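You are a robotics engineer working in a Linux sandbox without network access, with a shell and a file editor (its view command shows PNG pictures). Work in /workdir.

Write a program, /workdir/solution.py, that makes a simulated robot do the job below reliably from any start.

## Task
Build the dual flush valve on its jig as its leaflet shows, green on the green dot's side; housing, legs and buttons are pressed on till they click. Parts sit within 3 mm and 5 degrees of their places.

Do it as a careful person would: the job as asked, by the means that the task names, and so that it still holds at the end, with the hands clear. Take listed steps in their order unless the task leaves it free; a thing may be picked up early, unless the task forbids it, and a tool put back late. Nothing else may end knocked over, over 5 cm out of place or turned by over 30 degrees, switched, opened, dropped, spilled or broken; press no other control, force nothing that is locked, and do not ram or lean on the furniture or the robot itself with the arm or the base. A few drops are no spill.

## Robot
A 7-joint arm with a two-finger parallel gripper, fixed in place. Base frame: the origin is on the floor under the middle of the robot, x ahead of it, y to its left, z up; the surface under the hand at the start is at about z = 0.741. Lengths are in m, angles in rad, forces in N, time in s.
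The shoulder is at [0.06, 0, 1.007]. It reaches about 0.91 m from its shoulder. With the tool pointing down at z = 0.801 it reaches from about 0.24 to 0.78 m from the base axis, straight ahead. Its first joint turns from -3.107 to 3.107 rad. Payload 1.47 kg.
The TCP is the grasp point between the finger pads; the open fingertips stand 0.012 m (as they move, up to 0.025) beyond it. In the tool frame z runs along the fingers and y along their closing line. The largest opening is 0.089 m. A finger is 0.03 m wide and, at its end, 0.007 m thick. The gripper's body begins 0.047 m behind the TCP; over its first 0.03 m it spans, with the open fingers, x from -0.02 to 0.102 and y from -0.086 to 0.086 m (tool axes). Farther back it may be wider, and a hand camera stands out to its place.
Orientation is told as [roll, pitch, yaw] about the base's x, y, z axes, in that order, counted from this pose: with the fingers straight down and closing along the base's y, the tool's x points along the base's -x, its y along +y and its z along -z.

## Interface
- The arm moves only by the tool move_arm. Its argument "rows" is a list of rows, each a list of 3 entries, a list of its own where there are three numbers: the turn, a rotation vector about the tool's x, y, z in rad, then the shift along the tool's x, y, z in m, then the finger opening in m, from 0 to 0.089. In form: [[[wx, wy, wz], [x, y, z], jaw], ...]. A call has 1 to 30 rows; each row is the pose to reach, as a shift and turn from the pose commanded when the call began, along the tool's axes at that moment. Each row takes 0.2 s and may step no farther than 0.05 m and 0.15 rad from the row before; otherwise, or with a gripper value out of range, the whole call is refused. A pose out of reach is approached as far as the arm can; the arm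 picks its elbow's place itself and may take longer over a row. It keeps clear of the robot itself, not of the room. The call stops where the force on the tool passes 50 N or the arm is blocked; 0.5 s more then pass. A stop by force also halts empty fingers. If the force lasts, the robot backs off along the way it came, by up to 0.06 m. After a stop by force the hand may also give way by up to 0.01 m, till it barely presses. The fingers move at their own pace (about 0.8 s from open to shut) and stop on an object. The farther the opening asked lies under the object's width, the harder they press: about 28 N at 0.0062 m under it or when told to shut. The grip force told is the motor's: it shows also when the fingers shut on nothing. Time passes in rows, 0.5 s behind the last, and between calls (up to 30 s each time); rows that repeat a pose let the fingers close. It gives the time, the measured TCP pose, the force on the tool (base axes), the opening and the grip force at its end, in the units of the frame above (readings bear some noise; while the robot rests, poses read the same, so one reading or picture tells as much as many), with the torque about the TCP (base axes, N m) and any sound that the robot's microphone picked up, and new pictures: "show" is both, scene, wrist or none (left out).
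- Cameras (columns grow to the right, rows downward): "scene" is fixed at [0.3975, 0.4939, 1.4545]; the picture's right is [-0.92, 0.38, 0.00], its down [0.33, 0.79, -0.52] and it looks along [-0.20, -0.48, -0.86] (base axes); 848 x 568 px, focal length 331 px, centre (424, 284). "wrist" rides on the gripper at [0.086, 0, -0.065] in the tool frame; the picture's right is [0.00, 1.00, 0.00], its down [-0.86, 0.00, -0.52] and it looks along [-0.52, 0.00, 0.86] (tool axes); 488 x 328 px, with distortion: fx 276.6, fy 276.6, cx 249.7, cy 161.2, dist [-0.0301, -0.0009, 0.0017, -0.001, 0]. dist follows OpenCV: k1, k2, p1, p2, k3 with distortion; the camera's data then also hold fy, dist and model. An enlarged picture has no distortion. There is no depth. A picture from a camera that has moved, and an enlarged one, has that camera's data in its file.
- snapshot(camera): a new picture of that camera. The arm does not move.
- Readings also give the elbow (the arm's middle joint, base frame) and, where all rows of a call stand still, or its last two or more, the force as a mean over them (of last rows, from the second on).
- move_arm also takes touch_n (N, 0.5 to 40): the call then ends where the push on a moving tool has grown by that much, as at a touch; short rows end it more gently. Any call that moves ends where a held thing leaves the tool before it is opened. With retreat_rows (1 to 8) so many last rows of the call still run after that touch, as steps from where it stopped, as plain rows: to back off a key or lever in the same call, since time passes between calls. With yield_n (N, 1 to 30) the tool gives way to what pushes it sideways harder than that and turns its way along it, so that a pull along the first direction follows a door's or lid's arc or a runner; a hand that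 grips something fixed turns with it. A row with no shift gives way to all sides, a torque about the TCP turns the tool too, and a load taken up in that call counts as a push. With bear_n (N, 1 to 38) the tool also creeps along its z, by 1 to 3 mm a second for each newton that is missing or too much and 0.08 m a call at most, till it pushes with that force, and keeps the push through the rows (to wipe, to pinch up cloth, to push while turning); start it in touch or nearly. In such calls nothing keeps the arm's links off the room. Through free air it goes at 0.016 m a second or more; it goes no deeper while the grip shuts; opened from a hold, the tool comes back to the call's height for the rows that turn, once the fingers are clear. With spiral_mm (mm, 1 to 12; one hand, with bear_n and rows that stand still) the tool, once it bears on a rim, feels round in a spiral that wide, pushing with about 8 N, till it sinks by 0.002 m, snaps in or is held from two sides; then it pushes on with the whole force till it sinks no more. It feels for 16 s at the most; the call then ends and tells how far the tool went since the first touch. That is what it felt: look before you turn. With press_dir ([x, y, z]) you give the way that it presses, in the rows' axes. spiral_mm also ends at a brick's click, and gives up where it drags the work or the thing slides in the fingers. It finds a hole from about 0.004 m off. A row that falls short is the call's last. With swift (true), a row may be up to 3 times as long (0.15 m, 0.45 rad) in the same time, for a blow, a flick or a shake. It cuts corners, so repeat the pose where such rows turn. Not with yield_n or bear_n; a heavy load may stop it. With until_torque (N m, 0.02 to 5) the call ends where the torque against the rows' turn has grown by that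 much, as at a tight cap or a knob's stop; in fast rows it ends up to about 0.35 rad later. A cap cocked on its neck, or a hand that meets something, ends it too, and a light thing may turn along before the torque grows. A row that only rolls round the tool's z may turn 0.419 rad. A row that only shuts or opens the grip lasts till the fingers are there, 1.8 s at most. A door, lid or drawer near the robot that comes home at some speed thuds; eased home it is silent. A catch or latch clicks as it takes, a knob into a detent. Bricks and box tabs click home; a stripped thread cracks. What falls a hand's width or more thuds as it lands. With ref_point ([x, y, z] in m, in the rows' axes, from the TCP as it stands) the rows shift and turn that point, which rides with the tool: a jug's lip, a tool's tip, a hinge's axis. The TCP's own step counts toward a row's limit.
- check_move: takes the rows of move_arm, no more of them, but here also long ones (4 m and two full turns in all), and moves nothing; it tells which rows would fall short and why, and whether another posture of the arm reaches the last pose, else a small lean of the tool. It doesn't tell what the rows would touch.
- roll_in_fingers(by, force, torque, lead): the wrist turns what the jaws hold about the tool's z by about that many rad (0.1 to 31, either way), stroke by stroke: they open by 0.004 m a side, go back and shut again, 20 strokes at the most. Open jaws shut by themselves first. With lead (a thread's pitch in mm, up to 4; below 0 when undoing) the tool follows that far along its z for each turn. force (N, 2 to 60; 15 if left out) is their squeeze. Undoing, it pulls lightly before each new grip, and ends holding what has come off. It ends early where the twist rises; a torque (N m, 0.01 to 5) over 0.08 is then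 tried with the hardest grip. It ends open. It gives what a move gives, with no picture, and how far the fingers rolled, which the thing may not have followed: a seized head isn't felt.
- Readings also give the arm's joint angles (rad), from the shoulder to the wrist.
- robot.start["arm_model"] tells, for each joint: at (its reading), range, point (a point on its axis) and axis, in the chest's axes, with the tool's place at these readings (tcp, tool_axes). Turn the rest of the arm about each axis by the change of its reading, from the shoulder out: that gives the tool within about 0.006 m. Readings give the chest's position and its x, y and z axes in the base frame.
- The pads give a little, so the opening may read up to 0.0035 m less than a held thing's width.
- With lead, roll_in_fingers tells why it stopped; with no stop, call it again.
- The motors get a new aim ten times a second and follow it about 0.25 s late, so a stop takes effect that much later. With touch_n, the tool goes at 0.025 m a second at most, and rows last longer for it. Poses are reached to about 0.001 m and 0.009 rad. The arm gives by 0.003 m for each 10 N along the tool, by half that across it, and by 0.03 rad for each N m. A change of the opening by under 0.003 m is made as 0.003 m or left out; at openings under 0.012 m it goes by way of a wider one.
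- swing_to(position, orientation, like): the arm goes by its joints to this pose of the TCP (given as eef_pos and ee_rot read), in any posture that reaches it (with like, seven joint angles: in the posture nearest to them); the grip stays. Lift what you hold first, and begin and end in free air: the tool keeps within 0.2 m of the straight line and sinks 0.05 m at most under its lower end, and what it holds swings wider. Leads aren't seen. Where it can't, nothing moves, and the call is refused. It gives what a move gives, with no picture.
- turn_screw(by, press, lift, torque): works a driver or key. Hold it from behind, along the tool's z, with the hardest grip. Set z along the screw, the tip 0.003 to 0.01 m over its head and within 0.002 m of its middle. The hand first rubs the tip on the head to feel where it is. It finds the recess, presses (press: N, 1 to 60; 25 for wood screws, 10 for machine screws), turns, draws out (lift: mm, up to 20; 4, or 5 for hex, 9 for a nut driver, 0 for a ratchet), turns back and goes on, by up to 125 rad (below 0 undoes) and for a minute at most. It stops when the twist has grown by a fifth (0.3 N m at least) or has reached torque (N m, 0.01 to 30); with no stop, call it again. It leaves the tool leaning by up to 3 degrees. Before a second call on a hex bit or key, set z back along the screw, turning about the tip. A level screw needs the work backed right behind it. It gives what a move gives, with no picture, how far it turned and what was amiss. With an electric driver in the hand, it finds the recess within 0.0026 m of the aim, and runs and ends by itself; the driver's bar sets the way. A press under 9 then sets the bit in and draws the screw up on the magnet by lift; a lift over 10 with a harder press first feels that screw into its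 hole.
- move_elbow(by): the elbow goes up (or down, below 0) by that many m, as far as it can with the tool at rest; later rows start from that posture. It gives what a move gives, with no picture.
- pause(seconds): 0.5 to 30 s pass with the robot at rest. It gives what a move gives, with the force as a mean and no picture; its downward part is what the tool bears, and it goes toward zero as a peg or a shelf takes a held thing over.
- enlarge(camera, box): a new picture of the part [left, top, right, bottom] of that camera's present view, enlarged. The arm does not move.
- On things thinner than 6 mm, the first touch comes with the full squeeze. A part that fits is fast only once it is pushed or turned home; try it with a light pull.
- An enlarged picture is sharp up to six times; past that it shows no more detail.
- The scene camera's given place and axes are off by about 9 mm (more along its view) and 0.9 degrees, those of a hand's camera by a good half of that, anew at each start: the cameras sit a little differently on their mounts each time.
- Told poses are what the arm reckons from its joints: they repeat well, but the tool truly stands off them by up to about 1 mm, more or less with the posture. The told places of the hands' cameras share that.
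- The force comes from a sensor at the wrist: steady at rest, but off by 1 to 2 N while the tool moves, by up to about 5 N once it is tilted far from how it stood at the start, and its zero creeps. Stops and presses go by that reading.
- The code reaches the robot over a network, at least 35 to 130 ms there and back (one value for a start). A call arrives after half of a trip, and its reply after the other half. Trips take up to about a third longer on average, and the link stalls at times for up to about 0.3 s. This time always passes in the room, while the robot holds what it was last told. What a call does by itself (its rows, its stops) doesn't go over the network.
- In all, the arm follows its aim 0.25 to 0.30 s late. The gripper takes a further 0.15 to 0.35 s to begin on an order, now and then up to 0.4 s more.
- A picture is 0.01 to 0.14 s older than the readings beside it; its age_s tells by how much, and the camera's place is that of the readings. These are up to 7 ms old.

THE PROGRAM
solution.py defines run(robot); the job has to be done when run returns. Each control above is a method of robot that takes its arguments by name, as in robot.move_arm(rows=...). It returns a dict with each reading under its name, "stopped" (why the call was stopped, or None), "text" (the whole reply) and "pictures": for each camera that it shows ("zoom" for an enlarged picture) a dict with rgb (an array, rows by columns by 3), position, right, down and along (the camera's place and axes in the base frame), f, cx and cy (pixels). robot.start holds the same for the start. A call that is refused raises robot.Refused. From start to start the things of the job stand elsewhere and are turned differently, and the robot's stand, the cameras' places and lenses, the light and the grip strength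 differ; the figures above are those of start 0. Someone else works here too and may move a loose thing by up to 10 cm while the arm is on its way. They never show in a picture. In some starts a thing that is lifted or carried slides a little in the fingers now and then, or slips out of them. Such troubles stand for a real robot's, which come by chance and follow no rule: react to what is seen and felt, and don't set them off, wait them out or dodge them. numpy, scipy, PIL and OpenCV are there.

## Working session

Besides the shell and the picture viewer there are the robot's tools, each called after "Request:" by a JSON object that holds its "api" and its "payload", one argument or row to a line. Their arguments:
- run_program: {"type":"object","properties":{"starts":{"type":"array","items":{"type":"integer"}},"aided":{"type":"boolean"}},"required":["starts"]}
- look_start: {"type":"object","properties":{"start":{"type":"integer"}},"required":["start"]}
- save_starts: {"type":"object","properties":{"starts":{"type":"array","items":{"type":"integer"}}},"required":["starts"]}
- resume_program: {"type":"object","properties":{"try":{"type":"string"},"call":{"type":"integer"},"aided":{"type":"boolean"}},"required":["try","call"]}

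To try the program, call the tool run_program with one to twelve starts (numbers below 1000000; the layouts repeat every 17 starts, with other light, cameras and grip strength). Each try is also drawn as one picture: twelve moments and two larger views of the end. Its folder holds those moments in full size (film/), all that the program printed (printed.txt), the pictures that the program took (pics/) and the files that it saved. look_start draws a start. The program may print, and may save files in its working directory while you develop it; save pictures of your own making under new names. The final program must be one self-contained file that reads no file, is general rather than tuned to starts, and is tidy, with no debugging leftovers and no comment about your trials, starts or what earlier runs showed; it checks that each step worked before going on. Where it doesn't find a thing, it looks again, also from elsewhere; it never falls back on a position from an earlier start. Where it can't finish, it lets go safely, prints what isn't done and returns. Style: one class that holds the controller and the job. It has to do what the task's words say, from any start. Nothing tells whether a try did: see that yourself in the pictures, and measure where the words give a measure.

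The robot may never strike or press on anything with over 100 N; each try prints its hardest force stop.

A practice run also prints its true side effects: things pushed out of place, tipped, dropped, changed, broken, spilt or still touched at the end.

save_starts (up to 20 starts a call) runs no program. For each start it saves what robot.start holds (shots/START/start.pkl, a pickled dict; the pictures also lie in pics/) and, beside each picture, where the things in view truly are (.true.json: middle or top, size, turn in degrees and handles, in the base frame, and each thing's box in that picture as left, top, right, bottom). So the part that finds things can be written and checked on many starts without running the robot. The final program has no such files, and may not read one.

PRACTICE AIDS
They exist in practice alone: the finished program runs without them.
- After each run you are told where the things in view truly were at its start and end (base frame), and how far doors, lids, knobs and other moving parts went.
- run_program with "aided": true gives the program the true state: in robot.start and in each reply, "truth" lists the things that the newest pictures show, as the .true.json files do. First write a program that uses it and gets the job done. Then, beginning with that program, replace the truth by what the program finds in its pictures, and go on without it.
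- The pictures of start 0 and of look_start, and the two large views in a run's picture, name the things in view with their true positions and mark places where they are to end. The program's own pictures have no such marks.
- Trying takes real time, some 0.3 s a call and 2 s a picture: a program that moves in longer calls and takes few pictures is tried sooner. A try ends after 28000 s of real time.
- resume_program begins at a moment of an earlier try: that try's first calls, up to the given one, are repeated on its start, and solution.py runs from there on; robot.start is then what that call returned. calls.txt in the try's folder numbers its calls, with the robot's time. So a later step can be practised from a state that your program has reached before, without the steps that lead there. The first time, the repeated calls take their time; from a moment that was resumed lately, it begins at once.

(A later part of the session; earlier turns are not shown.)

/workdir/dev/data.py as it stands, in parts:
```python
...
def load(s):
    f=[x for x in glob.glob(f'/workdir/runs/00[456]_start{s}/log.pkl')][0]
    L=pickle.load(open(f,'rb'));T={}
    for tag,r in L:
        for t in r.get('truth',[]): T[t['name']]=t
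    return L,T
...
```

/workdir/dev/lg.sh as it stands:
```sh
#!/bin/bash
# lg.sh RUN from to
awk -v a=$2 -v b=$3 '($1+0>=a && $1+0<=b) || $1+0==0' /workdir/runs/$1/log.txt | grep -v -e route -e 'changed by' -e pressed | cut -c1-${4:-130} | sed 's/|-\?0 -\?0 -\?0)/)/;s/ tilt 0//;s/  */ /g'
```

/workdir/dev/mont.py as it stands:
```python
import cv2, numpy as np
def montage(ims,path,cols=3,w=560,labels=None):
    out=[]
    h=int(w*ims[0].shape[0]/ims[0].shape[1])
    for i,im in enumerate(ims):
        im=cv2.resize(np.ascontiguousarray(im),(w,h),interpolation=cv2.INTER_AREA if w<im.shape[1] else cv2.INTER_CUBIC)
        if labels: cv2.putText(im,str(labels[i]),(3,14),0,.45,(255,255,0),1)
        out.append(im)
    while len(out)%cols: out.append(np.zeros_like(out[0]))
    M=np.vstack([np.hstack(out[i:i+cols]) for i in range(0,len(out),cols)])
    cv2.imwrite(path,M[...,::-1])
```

```bash
cd /workdir/dev; python3 sm.py 016_start20 016_start22 | sed 's/ | /\n/g' | grep -v -e "s0.00" | cut -c1-110
```

```text
016_start20 42:! seal ring slipped out of the fingers
50:NOTE sits s0.71 v0.90 d(-0.53 0.80 -0.05|-15 -30 0) seal ring
165:NOTE DROP [139. 123. 168.] 316.90 second leg
174:! second leg slipped out of the fingers
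196:NOTE search second leg 1.10 [137. 122. 68.] second leg
202:NOTE inspect second leg 0.93 0 T(-0.4 1.2 0.5 tilt 0) second leg
210:in hand s0.76 v0.56 d(0.00 0.25 2.66|-0 28 0) 0.72 0.76 T(-1.2 1.0 1.8) second leg
250:NOTE DROP [117. 85. 176.] 470.60 green rod
259:! green rod slipped out of the fingers
280:NOTE search green rod 1.10 [134. 45. 3.] green rod
286:NOTE inspect green rod 1.41 90 T(-1.2 0.6 0.6 tilt 90) green rod
286:NOTE shove -66.36 [-22.13 9.28 0. ] green rod
297:NOTE inspect green rod 1.26 91 T(-1.1 0.4 0.8 tilt 90) green rod
297:NOTE shove -56.92 [14.86 -30.58 0. ] green rod
308:NOTE inspect green rod 1.41 90 T(-1.6 0.6 0.2 tilt 90) green rod
308:NOTE shove -66.32 [-23.95 -1.55 0. ] green rod
319:NOTE inspect green rod 1.36 90 T(-1.1 0.7 0.5 tilt 90) green rod
319:NOTE shove -79.77 [-19.97 -13.31 0. ] green rod
331:NOTE inspect green rod 1.37 90 T(-1.1 -0.2 0.3 tilt 90) green rod
331:NOTE shove -80.50 [20. 13.27 0. ] green rod
343:NOTE inspect green rod 1.33 90 T(-1.0 0.1 0.2 tilt 90) green rod
343:NOTE shove -80.50 [-20.09 -13.13 0. ] green rod
355:NOTE inspect green rod 1.43 90 T(-1.2 -0.2 0.3 tilt 90) green rod
355:NOTE shove -76.50 [-20.11 -13.1 0. ] green rod
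366:NOTE inspect green rod 1.32 90 T(-0.8 0.4 0.2 tilt 90) green rod
366:NOTE shove -80.50 [-20.09 -13.13 0. ] green rod
378:NOTE inspect green rod 1.36 89 T(-0.5 -0.1 0.1 tilt 90) green rod
439:thud
439:NOTE DROP [81. -123. 141.] 900.80 green button
448:! green button slipped out of the fingers
469:NOTE search green button 1.08 [191. -144. 12.] green button
475:NOTE inspect green button 1.16 1 T(-0.4 0.1 0.8 tilt 0) green button
483:thud
483:! green button slipped out of the fingers
506:NOTE search green button 1.11 [109. -114. 13.] green button
512:NOTE inspect green button 1.15 2 T(0.1 -0.3 0.7 tilt 0) green button
545:! green button did not click
564:! green button did not click
583:! green button did not click
604:NOTE inspect green button 1.18 1 T(-0.6 0.4 1.0 tilt 0) green button
627:NOTE inspect bezel 1.30 1 T(-0.1 -0.9 0.9 tilt 0) bezel
652:NOTE inspect green rod 1.41 90 T(-0.7 -0.4 0.3 tilt 90) green rod
660:NOTE inspect green rod 1.41 90 T(-0.7 -0.4 1.0 tilt 90) green rod
681:NOTE inspect green rod 1.13 180 T(0.1 -0.6 0.8 tilt 180) green rod
708:NOTE inspect bezel 1.32 2 T(0.1 -0.7 0.9 tilt 0) bezel
735:NOTE inspect green button 1.11 1 T(-0.4 0.7 0.6 tilt 0) green button
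738:m green button s0.20 v1.00 d(0.51 -1.55 -0.00|-0 -0 0) T(-26.1 46.7 0.5) 
738:! green button is no longer where it was
746:NOTE inspect green button 1.18 1 T(-0.6 -0.2 0.5 tilt 0) green button
752:NOTE inspect green button 1.12 0 T(-0.6 0.1 0.3 tilt 0) green button
788:! green button did not click
807:! green button did not click
825:! green button did not click
832:! green button slipped out of the fingers
854:NOTE search green button 1.08 [-178. -28. 12.] green button
860:NOTE inspect green button 1.20 0 T(-0.3 0.4 0.7 tilt 0) green button
879:NOTE inspect bezel 1.30 1 T(0.2 -0.6 1.4 tilt 0) bezel
888:in hand s0.75 v0.66 d(0.00 0.23 0.12|0 10 -0) 0.75 0.75 T(-1.4 0.6 2.4 tilt 126) green rod
902:NOTE inspect green rod 1.34 90 T(-0.7 -1.0 0.4 tilt 90) green rod
910:NOTE inspect green rod 1.40 90 T(-0.7 -0.6 0.7 tilt 90) green rod
916:m green rod s0.58 v0.49 d(-0.12 0.29 -0.30|-0 -0 12) T(-1.9 1.3 0.1 tilt 90) 
931:NOTE inspect green rod 1.20 179 T(-0.3 0.1 1.2 tilt 180) green rod
959:NOTE inspect bezel 1.28 1 T(0.5 -0.7 1.2 tilt 0) bezel
975:m bezel s0.70 v0.92 d(0.66 0.84 -0.00|0 -0 2) T(0.9 -2.4 1.0) 
979:NOTE swing [-1.2 1. 2.5 2.3 -0.8 1.2 0.6] [0.7 -0.7 0.2 2.4 0.2 0.9 -0.1] 5.00 0 green button
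987:NOTE inspect green button 1.15 1 T(-0.2 0.3 0.7 tilt 0) green button
1019:! green button did not click
1036:! green button did not click
1052:! green button did not click
1053:END real 2443 cpu 262
016_start22 187:second leg 2 hops
212:NOTE DROP [134. 50. 176.] 387.20 green rod
221:! green rod slipped out of the fingers
242:NOTE search green rod 1.26 [112. 36. 4.] green rod
248:NOTE inspect green rod 1.46 90 T(-1.0 -0.2 -0.0 tilt 90) green rod
258:in hand s0.79 v0.62 d(-1.42 0.19 -0.31|-1 -52 -0) 0.75 0.79 T(-0.7 1.2 -0.5 tilt 180) green rod
292:NOTE DROP [1. 1. 235.] 533.30 bezel
301:! bezel slipped out of the fingers
309:NOTE sits s0.26 v0.93 d(2.03 -1.39 0.21|4 5 -1) bezel
309:NOTE inspect bezel 0.33 6 T(29.4 163.8 165.3 tilt 0) bezel
330:NOTE search bezel 1.34 [111. -134. 7.] bezel
336:NOTE inspect bezel 1.41 0 T(0.3 -0.0 0.0 tilt 0) bezel
385:! green button did not click
404:! green button did not click
421:! green button did not click
444:NOTE inspect green button 1.47 0 T(0.0 0.3 0.2 tilt 0) green button
466:NOTE inspect bezel 1.40 1 T(-0.6 -0.4 -0.4 tilt 0) bezel
487:NOTE inspect green rod 1.56 90 T(-0.7 0.4 0.5 tilt 90) green rod
493:NOTE inspect green rod 1.61 90 T(-0.4 0.5 0.3 tilt 90) green rod
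515:NOTE inspect green rod 1.55 180 T(-0.9 -0.5 -0.1 tilt 180) green rod
541:NOTE inspect bezel 1.38 2 T(-0.3 -0.8 -0.3 tilt 0) bezel
567:NOTE inspect green button 1.46 0 T(-0.0 0.0 0.4 tilt 0) green button
601:! green button did not click
620:! green button did not click
638:! green button did not click
661:NOTE inspect green button 1.44 0 T(-0.1 0.5 -0.0 tilt 0) green button
682:NOTE inspect bezel 1.42 2 T(-0.2 0.3 -0.1 tilt 0) bezel
704:NOTE inspect green rod 1.61 90 T(-0.5 0.4 0.3 tilt 90) green rod
711:NOTE inspect green rod 1.58 90 T(-0.5 0.4 0.4 tilt 90) green rod
718:! fingers did not get a proper hold of the green rod
718:route 280 110 110 -0.44 [1, 50]
727:NOTE inspect green rod 1.66 90 T(-0.3 -0.2 0.5 tilt 90) green rod
749:NOTE inspect green rod 1.51 180 T(-0.1 -0.6 -0.4 tilt 180) green rod
774:NOTE inspect bezel 1.42 1 T(-0.4 0.3 -0.2 tilt 0) bezel
797:NOTE inspect green button 1.49 0 T(-0.4 0.6 0.1 tilt 0) green button
829:! green button did not click
845:! green button did not click
863:! green button did not click
864:END real 1900 cpu 176
```

```bash
cd /workdir/dev && ./lg.sh 016_start22 466 535; ./lg.sh 016_start20 286 380 | grep -v inspect; python3 v.py 016_start20 w260 c6 286 297 308 319 331 343 355 378
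```

```text
466 NOTE inspect bezel 1.40 1 T(-0.6 -0.4 -0.4) 
466 == green rod 0
466 grip plan [25.61 0. -0.35 2.33 0. 14. 0. 0. 0. ]
468 measure green rod s0.89 v0.68 d(0.06 1.60 -0.00) T(-0.3 -0.4 -0.3 tilt 180)
470 gripped 8.10 27.40 [-0.3 -0.1 0.4] [-0.07 0.02 -0.09]
471 measure green rod s0.90 v0.59 d(-0.31 -0.17 -0.00) T(-0.1 -0.2 -0.3 tilt 180)
472 rest plan 10.83 [-151.6 -80.88 2.56]
475 in hand s0.92 v0.63 d(0.15 0.12 -0.38|2 -2 -2) 0.92 0.93 T(-0.2 -0.4 -0.8 tilt 125)
477 lowered (0, 0) [0.3 -0.41 0.2 ] [-0.62 0.52 -0.59] T(-0.4 -0.6 -0.2 tilt 124)
479 == green rod 1
487 NOTE inspect green rod 1.56 90 T(-0.7 0.4 0.5 tilt 90) 
487 == green rod 0
493 NOTE inspect green rod 1.61 90 T(-0.4 0.5 0.3 tilt 90) 
493 grip plan [110.91 1.01 1.38 15.44 0. 14. 0. 2. 0.56]
496 measure green rod s0.94 v1.00 d(0.13 -0.07 0.28|0 0 -2) T(-0.3 0.3 0.3 tilt 90)
498 gripped 8.10 28.30 [-0.3 -0.3 0.4] [0.81 0.31 0.05]
499 measure green rod s0.88 v0.45 d(0.08 -0.40 -0.07|-0 0 -6) T(-0.2 0.4 0.2 tilt 90)
500 rest plan 2.59 [-209.91 -150.02 73. ]
502 in hand s0.95 v0.40 d(-0.19 0.28 0.65|0 2 -0) 0.95 0.95 T(0.5 0.5 0.8 tilt 180)
504 lowered (0, 0) [0.45 0.94 1. ] [-0.04 0.36 0.64] T(-0.0 -0.6 -0.4 tilt 180)
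506 == green rod 1
510 elbow [0.8 -0.97 0.74 2.77 0.97 0.81 -0.69] [1.23 -0.78 0.37 2.82 0.47 0.56 -0.33] 1.40 0.51
513 elbow [0.81 -0.06 0.47 2.28 0.08 0.37 -0.06] [0.81 -0.06 0.47 2.29 0.08 0.36 -0.06] 1.10 0.48
515 NOTE inspect green rod 1.55 180 T(-0.9 -0.5 -0.1 tilt 180) 
515 grip plan [0.01 0. -1.58 50. 0. 14. 0. 0. 0. ]
517 measure green rod s0.88 v1.00 d(-0.85 0.18 0.00) T(-1.6 -0.1 -1.6 tilt 180)
519 gripped 8.10 28.00 [0.1 -0.1 0.6] [-0.21 -0.15 0.13]
520 measure green rod s0.88 v0.71 d(0.53 0.09 0.00) T(-2.2 0.0 -1.6 tilt 180)
521 seat plan [-0.88 0. 8.11]
524 in hand s0.90 v0.73 d(-0.03 -0.17 -0.01|1 8 -0) 0.90 0.90 T(1.0 -0.2 -0.9 tilt 180)
525 measure bridge s0.91 v0.58 d(0.11 0.37 -0.00|0 0 -5) T(-0.1 -0.2 0.1)
529 lowered (0, 0) [0.38 -0.48 1.2 ] [0.28 0.2 -1.3 ] T(0.8 -0.9 -0.4 tilt 179)
532 measure green rod s0.91 v0.57 d(0.03 0.19 0.00) T(0.2 0.1 -0.4 tilt 180)
532 == bezel 0
533 elbow [-0.18 0.59 1.26 1.74 -0.6 1.26 -1.08] [0.42 0.28 0.46 1.77 -0.14 1.12 -1.39] 1.70 0.76
286 grip plan [inf]
286 NOTE shove -66.36 [-22.13 9.28 0. ]
290 == green rod 2
297 grip plan [inf]
297 NOTE shove -56.92 [14.86 -30.58 0. ]
301 == green rod 3
308 grip plan [inf]
308 NOTE shove -66.32 [-23.95 -1.55 0. ]
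312 == green rod 4
319 grip plan [inf]
319 NOTE shove -79.77 [-19.97 -13.31 0. ]
323 == green rod 5
331 grip plan [inf]
331 NOTE shove -80.50 [20. 13.27 0. ]
335 == green rod 6
343 grip plan [inf]
343 NOTE shove -80.50 [-20.09 -13.13 0. ]
348 == green rod 7
355 grip plan [inf]
355 NOTE shove -76.50 [-20.11 -13.1 0. ]
359 == green rod 8
366 grip plan [inf]
366 NOTE shove -80.50 [-20.09 -13.13 0. ]
370 == green rod 9
378 grip plan [40.62 1.01 -0.05 3.38 0. 14. 0. 0. 0.56]
380 measure green rod s0.94 v1.00 d(-1.74 0.34 -0.05) T(1.1 0.5 0.3 tilt 90)
```

View /workdir/dev/a.png

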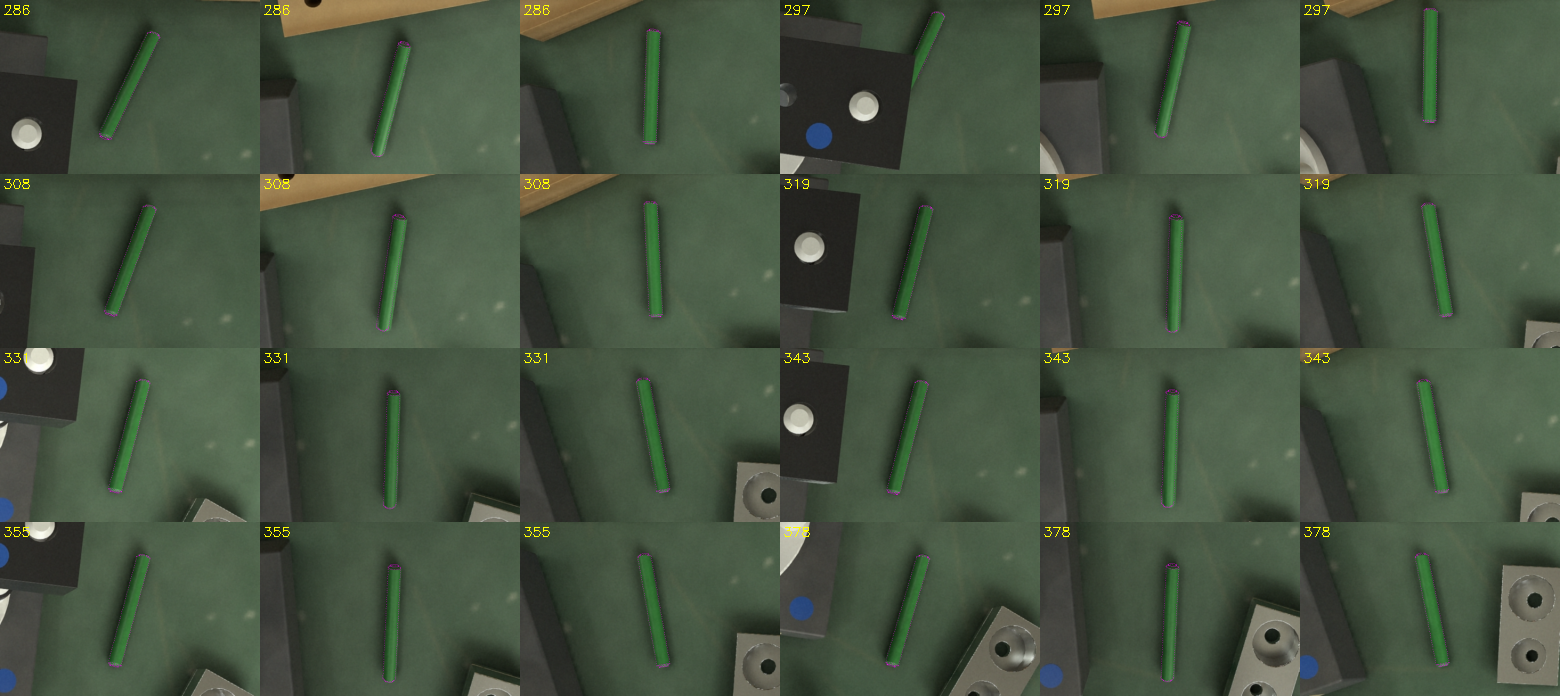

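```bash
cd /workdir/dev && python3 sm.py 016_start21 016_start23 016_start25 016_start32 | sed 's/ | /\n/g' | grep -v -e "s0.00" -e thud -e "slipped out" | cut -c1-100; grep -h -e track -e DROP ../runs/016_*/log.txt | awk '/DROP/{printf "\n%s",$0;next}{printf " %s",$0}' | sed 's/[0-9]* *track [0-9.]* //g;s/NOTE DROP//;s/\.0//g;s/[],[]//g' | cut -c1-230
```

```text
016_start21 76:m float s0.20 v1.00 d(-3.45 -0.55 -0.00|-0 0 0) T(52.3 -47.5 0.3) 
76:! float is no longer where it was
103:NOTE DROP [-255. 13. 64.] 219.50 float
134:NOTE search float 1.31 [-336. 26. 17.] float
141:NOTE inspect float 1.67 180 T(-0.1 -0.2 1.1 tilt 0) float
151:in hand s0.91 v0.78 d(-0.92 0.42 1.50|1 -6 0) 0.82 0.91 T(0.5 0.0 0.6) float
242:NOTE DROP [185. 75. 147.] 467.30 second leg
273:NOTE search second leg 1.21 [185. -37. 8.] second leg
279:NOTE inspect second leg 1.21 92 T(-0.7 -0.2 1.1 tilt 91) second leg
349:NOTE DROP [172. 48. 151.] 660.20 blue rod
380:NOTE search blue rod 1.09 [181. 50. 38.] blue rod
386:NOTE inspect blue rod 1.26 180 T(0.0 -0.3 0.5 tilt 0) blue rod
430:NOTE DROP [84. 147. 227.] 806.40 blue button
461:NOTE search blue button 0.66 [378. 267. 13.] blue button
467:NOTE inspect blue button 0.51 90 T(210.9 -280.7 -4.7 tilt 90) blue button
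473:NOTE search blue button 0.64 [378. 233. 13.] blue button
481:NOTE inspect blue button 0.48 83 T(263.5 -258.4 -2.2 tilt 90) blue button
486:NOTE search blue button 0.43 [375. 203. 13.] blue button
491:NOTE search blue button 0.53 [375. 204. 14.] blue button
497:NOTE inspect blue button 0.77 93 T(169.7 -326.0 -3.7 tilt 90) blue button
503:NOTE search blue button 0.39 [423. -249. 11.] blue button
503:! blue button is nowhere to be seen
524:NOTE search blue button 0.66 [431. -54. 12.] blue button
530:NOTE inspect blue button 0.43 74 T(58.8 -475.0 -23.2 tilt 90) blue button
538:NOTE search blue button 0.64 [379. 268. 12.] blue button
544:NOTE inspect blue button 0.44 89 T(211.4 -280.6 -14.2 tilt 90) blue button
549:NOTE search blue button 0.42 [376. 204. 13.] blue button
554:NOTE search blue button 0.50 [375. 207. 14.] blue button
560:NOTE inspect blue button 0.74 93 T(170.4 -325.2 -2.6 tilt 90) blue button
566:NOTE search blue button 0.45 [375. 245. 14.] blue button
566:! blue button is nowhere to be seen
567:END real 1340 cpu 381
016_start23 20:NOTE swing [-2.4 0.9 2.8 2.4 -0.4 1. 0.3] [0.6 -0.9 -0.2 2.5 -0.3 1. 0.3] 6.70 0 seal
93:NOTE DROP [-77. -48. 190.] 190.80 ring weight
124:NOTE search ring weight 1.29 [-121. -57. 7.] ring weight
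130:NOTE inspect ring weight 1.59 1 T(-0.9 -0.2 0.9 tilt 180) ring weight
183:NOTE DROP [109. 88. 148.] 348.70 first leg
213:NOTE search first leg 1.02 [49. 72. 8.] first leg
219:NOTE inspect first leg 1.15 91 T(-1.5 1.0 -0.1 tilt 91) first leg
219:! hand cannot get at the first leg
225:NOTE inspect first leg 1.17 91 T(-1.4 1.0 0.6 tilt 91) first leg
225:! hand cannot get at the first leg
231:NOTE inspect first leg 1.16 91 T(-1.4 0.8 0.5 tilt 91) first leg
231:! hand cannot get at the first leg
239:NOTE inspect first leg 1.17 91 T(-1.7 1.0 -0.1 tilt 91) first leg
239:! hand cannot get at the first leg
246:NOTE inspect first leg 1.11 91 T(-1.4 0.9 0.7 tilt 91) first leg
246:! hand cannot get at the first leg
247:END real 542 cpu 140
016_start25 39:NOTE DROP [-11. -128. 93.] 74.50 seal ring
71:NOTE search seal ring 1.50 [-10. -126. 4.] seal ring
77:NOTE inspect seal ring 1.78 0 T(0.4 0.3 -0.1 tilt 0) seal ring
133:NOTE DROP [0. -0. 190.] 250.80 ring weight
150:NOTE sits s0.90 v0.66 d(-0.01 -1.08 -0.11|-9 -14 -0) ring weight
166:in hand s0.86 v0.82 d(-0.07 0.24 -2.61|1 -8 0) 0.52 0.86 T(-0.1 -0.6 0.7) housing
185:housing 2 hops
267:NOTE DROP [194. 21. 127.] 489.60 green rod
298:NOTE search green rod 1.18 [207. 24. 59.] green rod
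304:NOTE inspect green rod 1.44 180 T(0.5 0.3 -0.2 tilt 0) green rod
326:green rod 2 hops
397:NOTE DROP [157. 62. 178.] 717.60 blue button
428:NOTE search blue button 0.78 [182. 193. 8.] blue button
434:NOTE inspect blue button 1.14 91 T(-0.1 0.2 -0.1 tilt 90) blue button
434:! hand cannot get at the blue button
440:NOTE inspect blue button 1.12 91 T(-0.2 -0.1 0.0 tilt 90) blue button
446:route 280 110 110 -0.38 [1, 14]
469:NOTE search blue button 0.85 [103. 225. 9.] blue button
475:NOTE inspect blue button 1.01 90 T(-0.4 -0.4 0.4 tilt 90) blue button
499:NOTE inspect blue button 1.05 92 T(-0.3 0.2 -0.3 tilt 90) blue button
522:NOTE inspect blue button 1.35 0 T(0.0 -0.2 -0.1 tilt 0) blue button
551:END real 1139 cpu 141
205:NOTE DROP [114. -36. 275.] 373.70 green rod
235:NOTE search green rod 1.36 [130. -86. 4.] green rod
241:NOTE inspect green rod 1.52 90 T(-0.4 -0.2 0.6 tilt 90) green rod
264:NOTE inspect green rod 1.44 180 T(-0.5 -1.0 0.2 tilt 180) green rod
328:NOTE DROP [135. 48. 162.] 606.80 green button
360:NOTE search green button 0.57 [157. 183. 12.] green button
366:NOTE inspect green button 0.74 92 T(-0.1 -0.1 -0.7 tilt 90) green button
373:NOTE search green button 0.73 [588. -246. 40.] green button
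382:NOTE inspect green button 0.52 82 T(-17.2 -562.0 1.8 tilt 90) green button
387:NOTE search green button 0.52 [5. -45. 53.] green button
395:NOTE inspect green button 0.58 98 T(-265.7 -71.5 41.0 tilt 90) green button
400:NOTE search green button 0.56 [530. -232. 17.] green button
407:NOTE inspect green button 0.84 77 T(25.0 -601.5 1.7 tilt 90) green button
413:NOTE inspect green button 0.57 103 T(-20.9 -579.4 25.7 tilt 90) green button
419:NOTE search green button 0.56 [493. -232. 16.] green button
427:NOTE inspect green button 0.76 77 T(2.6 -567.7 26.6 tilt 90) green button
427:! green button is nowhere to be seen
450:NOTE search green button 0.62 [155. 180. 15.] green button
457:NOTE inspect green button 0.72 91 T(-0.1 0.1 -0.8 tilt 90) green button
463:NOTE search green button 0.52 [443. -230. 16.] green button
472:NOTE inspect green button 0.56 72 T(-32.1 -545.1 0.4 tilt 90) green button
477:NOTE search green button 0.53 [6. -46. 53.] green button
486:NOTE inspect green button 0.59 98 T(-264.5 -72.1 39.3 tilt 90) green button
491:NOTE search green button 0.49 [533. -230. 16.] green button
497:NOTE search green button 0.70 [483. -232. 18.] green button
503:NOTE inspect green button 0.75 74 T(-6.0 -558.8 27.5 tilt 90) green button
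503:! green button is nowhere to be seen
504:END real 1113 cpu 274

165  139. 123. 168. 316.90 (-43 -0 102 0) (139 122 68 0) (-43 -0 102 0) (139 122 68 0) (-43 -0 102 0) (139 122 68 0) (-43 -0 102 0) (139 122 68 0) (-43 -0 102 0) (139 122 68 0) (-43 -0 102 0) (139 122 68 0) (-43 -0 102 0) (139 122
250  117. 85. 176. 470.60 (135 47 4 90) (135 47 4 90) (135 47 4 90) (135 47 4 90) (135 47 4 90) (135 47 4 90) (135 47 4 90) (135 47 4 90)
439  81. -123. 141. 900.80 (191 -143 12 0) (191 -143 12 0) (191 -143 12 0) (191 -143 12 0) (191 -143 12 0) (191 -143 12 0) (191 -143 12 0) (191 -143 12 0)
103  -255. 13. 64. 219.50 (-336 27 15 0) (-336 27 15 0) (-336 27 15 0) (-336 27 15 0) (-336 27 15 0) (-336 27 15 0) (-336 27 15 0) (-336 27 15 0)
242  185. 75. 147. 467.30 (-43 0 103 0) (190 74 82 11) (-43 0 103 0) (190 74 82 11) (-43 0 103 0) (190 74 82 11) (-43 0 103 0) (190 74 82 11) (-43 0 103 0) (190 74 82 11) (-43 0 103 0) (190 74 82 11) (-43 0 103 0) (190 74 82 11) (
349  172. 48. 151. 660.20 (181 50 36 0) (181 50 36 0) (181 50 36 0) (181 50 36 0) (181 50 36 0) (181 50 36 0) (181 50 36 0) (181 50 36 0)
430  84. 147. 227. 806.40 (13 275 13 90) (13 275 13 90) (13 275 13 90) (13 275 13 90) (13 275 13 90) (13 275 13 90) (13 275 13 90) (13 275 13 90)
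212  134. 50. 176. 387.20 (113 37 4 90) (113 37 4 90) (113 37 4 90) (113 37 4 90) (113 37 4 90) (113 37 4 90) (113 37 4 90) (113 37 4 90)
292  1. 1. 235. 533.30 (111 -135 7 0) (111 -135 7 0) (111 -135 7 0) (111 -135 7 0) (111 -135 7 0) (111 -135 7 0) (111 -135 7 0) (111 -135 7 0)
93  -77. -48. 190. 190.80 (-121 -56 6 180) (-121 -56 6 180) (-121 -56 6 180) (-121 -56 6 180) (-121 -56 6 180) (-121 -56 6 180) (-121 -56 6 180) (-121 -56 6 180)
183  109. 88. 148. 348.70 (51 74 8 91) (177 87 68 0) (51 74 8 91) (177 87 68 0) (51 74 8 91) (177 87 68 0) (51 74 8 91) (177 87 68 0) (51 74 8 91) (177 87 68 0) (51 74 8 91) (177 87 68 0) (51 74 8 91) (177 87 68 0) (51 74 8 91) (1
39  -11. -128. 93. 74.50 (-11 -126 4 0) (-11 -126 4 0) (-11 -126 4 0) (-11 -126 4 0) (-11 -126 4 0) (-11 -126 4 0) (-11 -126 4 0) (-11 -126 4 0)
133  0. -0. 190. 250.80 (-0 -2 89 0) (-0 -2 89 0) (-0 -2 89 0) (-0 -2 89 0) (-0 -2 89 0) (-0 -2 89 0) (-0 -2 89 0) (-0 -2 89 0)
267  194. 21. 127. 489.60 (207 23 60 0) (207 23 60 0) (207 23 60 0) (207 23 60 0) (207 23 60 0) (207 23 60 0) (207 23 60 0) (207 23 60 0)
397  157. 62. 178. 717.60 (182 192 9 90) (182 192 9 90) (182 192 9 90) (182 192 9 90) (182 192 9 90) (182 192 9 90) (182 192 9 90) (182 192 9 90)
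205  114. -36. 275. 373.70 (130 -85 4 90) (130 -85 4 90) (130 -85 4 90) (130 -85 4 90) (130 -85 4 90) (130 -85 4 90) (130 -85 4 90) (130 -85 4 90)
328  135. 48. 162. 606.80 (156 180 14 90) (156 180 14 90) (156 180 14 90) (156 180 14 90) (156 180 14 90) (156 180 14 90) (156 180 14 90) (156 180 14 90)
```

```bash
cd /workdir/dev && awk '$1>=434 && $1<=484' ../runs/016_start25/log.txt | grep -v -e spot -e elbow -e "route 0 0 0" | cut -c1-130; python3 - <<'E'
import pickle,numpy as np
d=pickle.load(open('/workdir/runs/016_start25/log.pkl','rb'));last=None
for n,(k,kw,r) in enumerate(d['calls']):
    for t in r.get('truth') or []:
        if 'screw bar' in t['name']:
            s={a:b for a,b in t.items() if a not in('box','name','boxes')}
            s=str(s)[:330]
            if s[:150]!=(last or '')[:150]: print(n,s)
            last=s
for n in range(441,448):
    k,kw,r=d['calls'][n]
    print(n,k,len(kw.get('rows',[])),r.get('eef_pos'),r.get('ee_rot'),r.get('wrist_force'),r.get('grip_width'),str(r.get('stopped'))[:70])
E
python3 v.py 016_start25 w400 c4 440 443 016_start32 366 016_start23 219
```

```text
434 NOTE inspect blue button 1.14 91 T(-0.1 0.2 -0.1 tilt 90) 
434   grip plan [inf]
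434 SETBACK the hand cannot get at the blue button
434 == blue button 2
440 NOTE inspect blue button 1.12 91 T(-0.2 -0.1 0.0 tilt 90) 
440   grip plan [100.78 0.56 -0.21 1.01 0. 14. 30.55 1. 0.75]
442   measure blue button s0.75 v1.00 d(-0.00 0.02 0.00|0 0 -4) T(-0.2 -0.1 -0.0 tilt 90)
444   gripped 20.00 27.30 [-0.1 0.6 -0.7] [-0.34 0.04 0.45]
445   measure blue button s0.64 v0.73 d(1.14 -1.13 0.00|-0 -0 -13) T(0.2 -0.5 0.0 tilt 90)
446   rest plan 14.76 [221.62 -87.51 9.99]
446    route 280 110 110 -0.38 [1, 14]
447     STOP stopped in row 4: the held thing left the tool; the commanded pose is now the measured one
447 SETBACK the blue button slipped out of the fingers
447 == blue button 3
469 NOTE search blue button 0.85 [103. 225. 9.]
475 NOTE inspect blue button 1.01 90 T(-0.4 -0.4 0.4 tilt 90) 
475   grip plan [99.55 -0.56 2.76 4.14 0. 14. 30.55 1. 0.75]
475    route 0 0 110 0.37 [50, 25]
478   measure blue button s0.87 v1.00 d(0.33 0.02 0.16|-0 0 4) T(-0.1 -0.2 0.1 tilt 90)
480   gripped 19.20 28.10 [-0.1 1. -0.5] [-0.4 -0.09 0.28]
481   measure blue button s0.86 v0.77 d(0.28 1.42 -1.78|-0 0 -10) T(-0.8 -1.0 0.5 tilt 90)
482   rest plan 16.57 [191.62 -87.48 9.99]
482    route 40 110 0 0.14 [4, 14]
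2 {'centre': [0.666, 0.59, 0.904], 'handles': [[0.665, 0.589, 0.904]], 'moves': 'turns', 'axis': [-0.68, -0.73, 0.0], 'pivot': [0.677, 0.602, 0.904], 'now': 0.0, 'shut_open': [0.0, 200.0]}
441 move_arm 12 [0.6563, 0.5123, 0.806] [-0.602, 0.479, -2.778] [-0.1, 0.7, -0.4] 0.0335 None
442 enlarge 0 None None None None None
443 move_arm 15 [0.6634, 0.5418, 0.774] [-0.599, 0.478, -2.777] [-0.6, -0.8, 2.4] 0.0335 None
444 move_arm 3 [0.6627, 0.5419, 0.7731] [-0.599, 0.478, -2.777] [-0.1, 0.6, -0.7] 0.02 None
445 enlarge 0 None None None None None
446 move_arm 3 [0.6625, 0.5422, 0.7812] [-0.599, 0.478, -2.777] [-0.3, 0.5, -0.6] 0.02 None
447 move_arm 22 [0.6609, 0.5397, 0.8284] [-0.586, 0.475, -2.775] [0.2, 0.9, -0.3] 0.0052 stopped in row 4: the held thing left the tool; the commanded pose is Traceback (most recent call last):
  File "/workdir/dev/v.py", line 27, in <module>
    im=draw(fs[0].views[0],[(f.form,f.pose,f.others) for f in {f.name:f for f in fs}.values()]) if fs and not raw else r.pic(n)['rgb']
                                                                                                                       ~~~~~^^^
  File "/workdir/dev/v.py", line 8, in pic
    p=dict(list(s.calls[n][2]['pictures'].values())[-1]);p['rgb']=cv2.imdecode(p['rgb'],1);return p
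           ~~~~~~~~~~~~~~~~~~~~~~~~~~~~~~~~~~~~~~~~^^^^
IndexError: list index out of range
```

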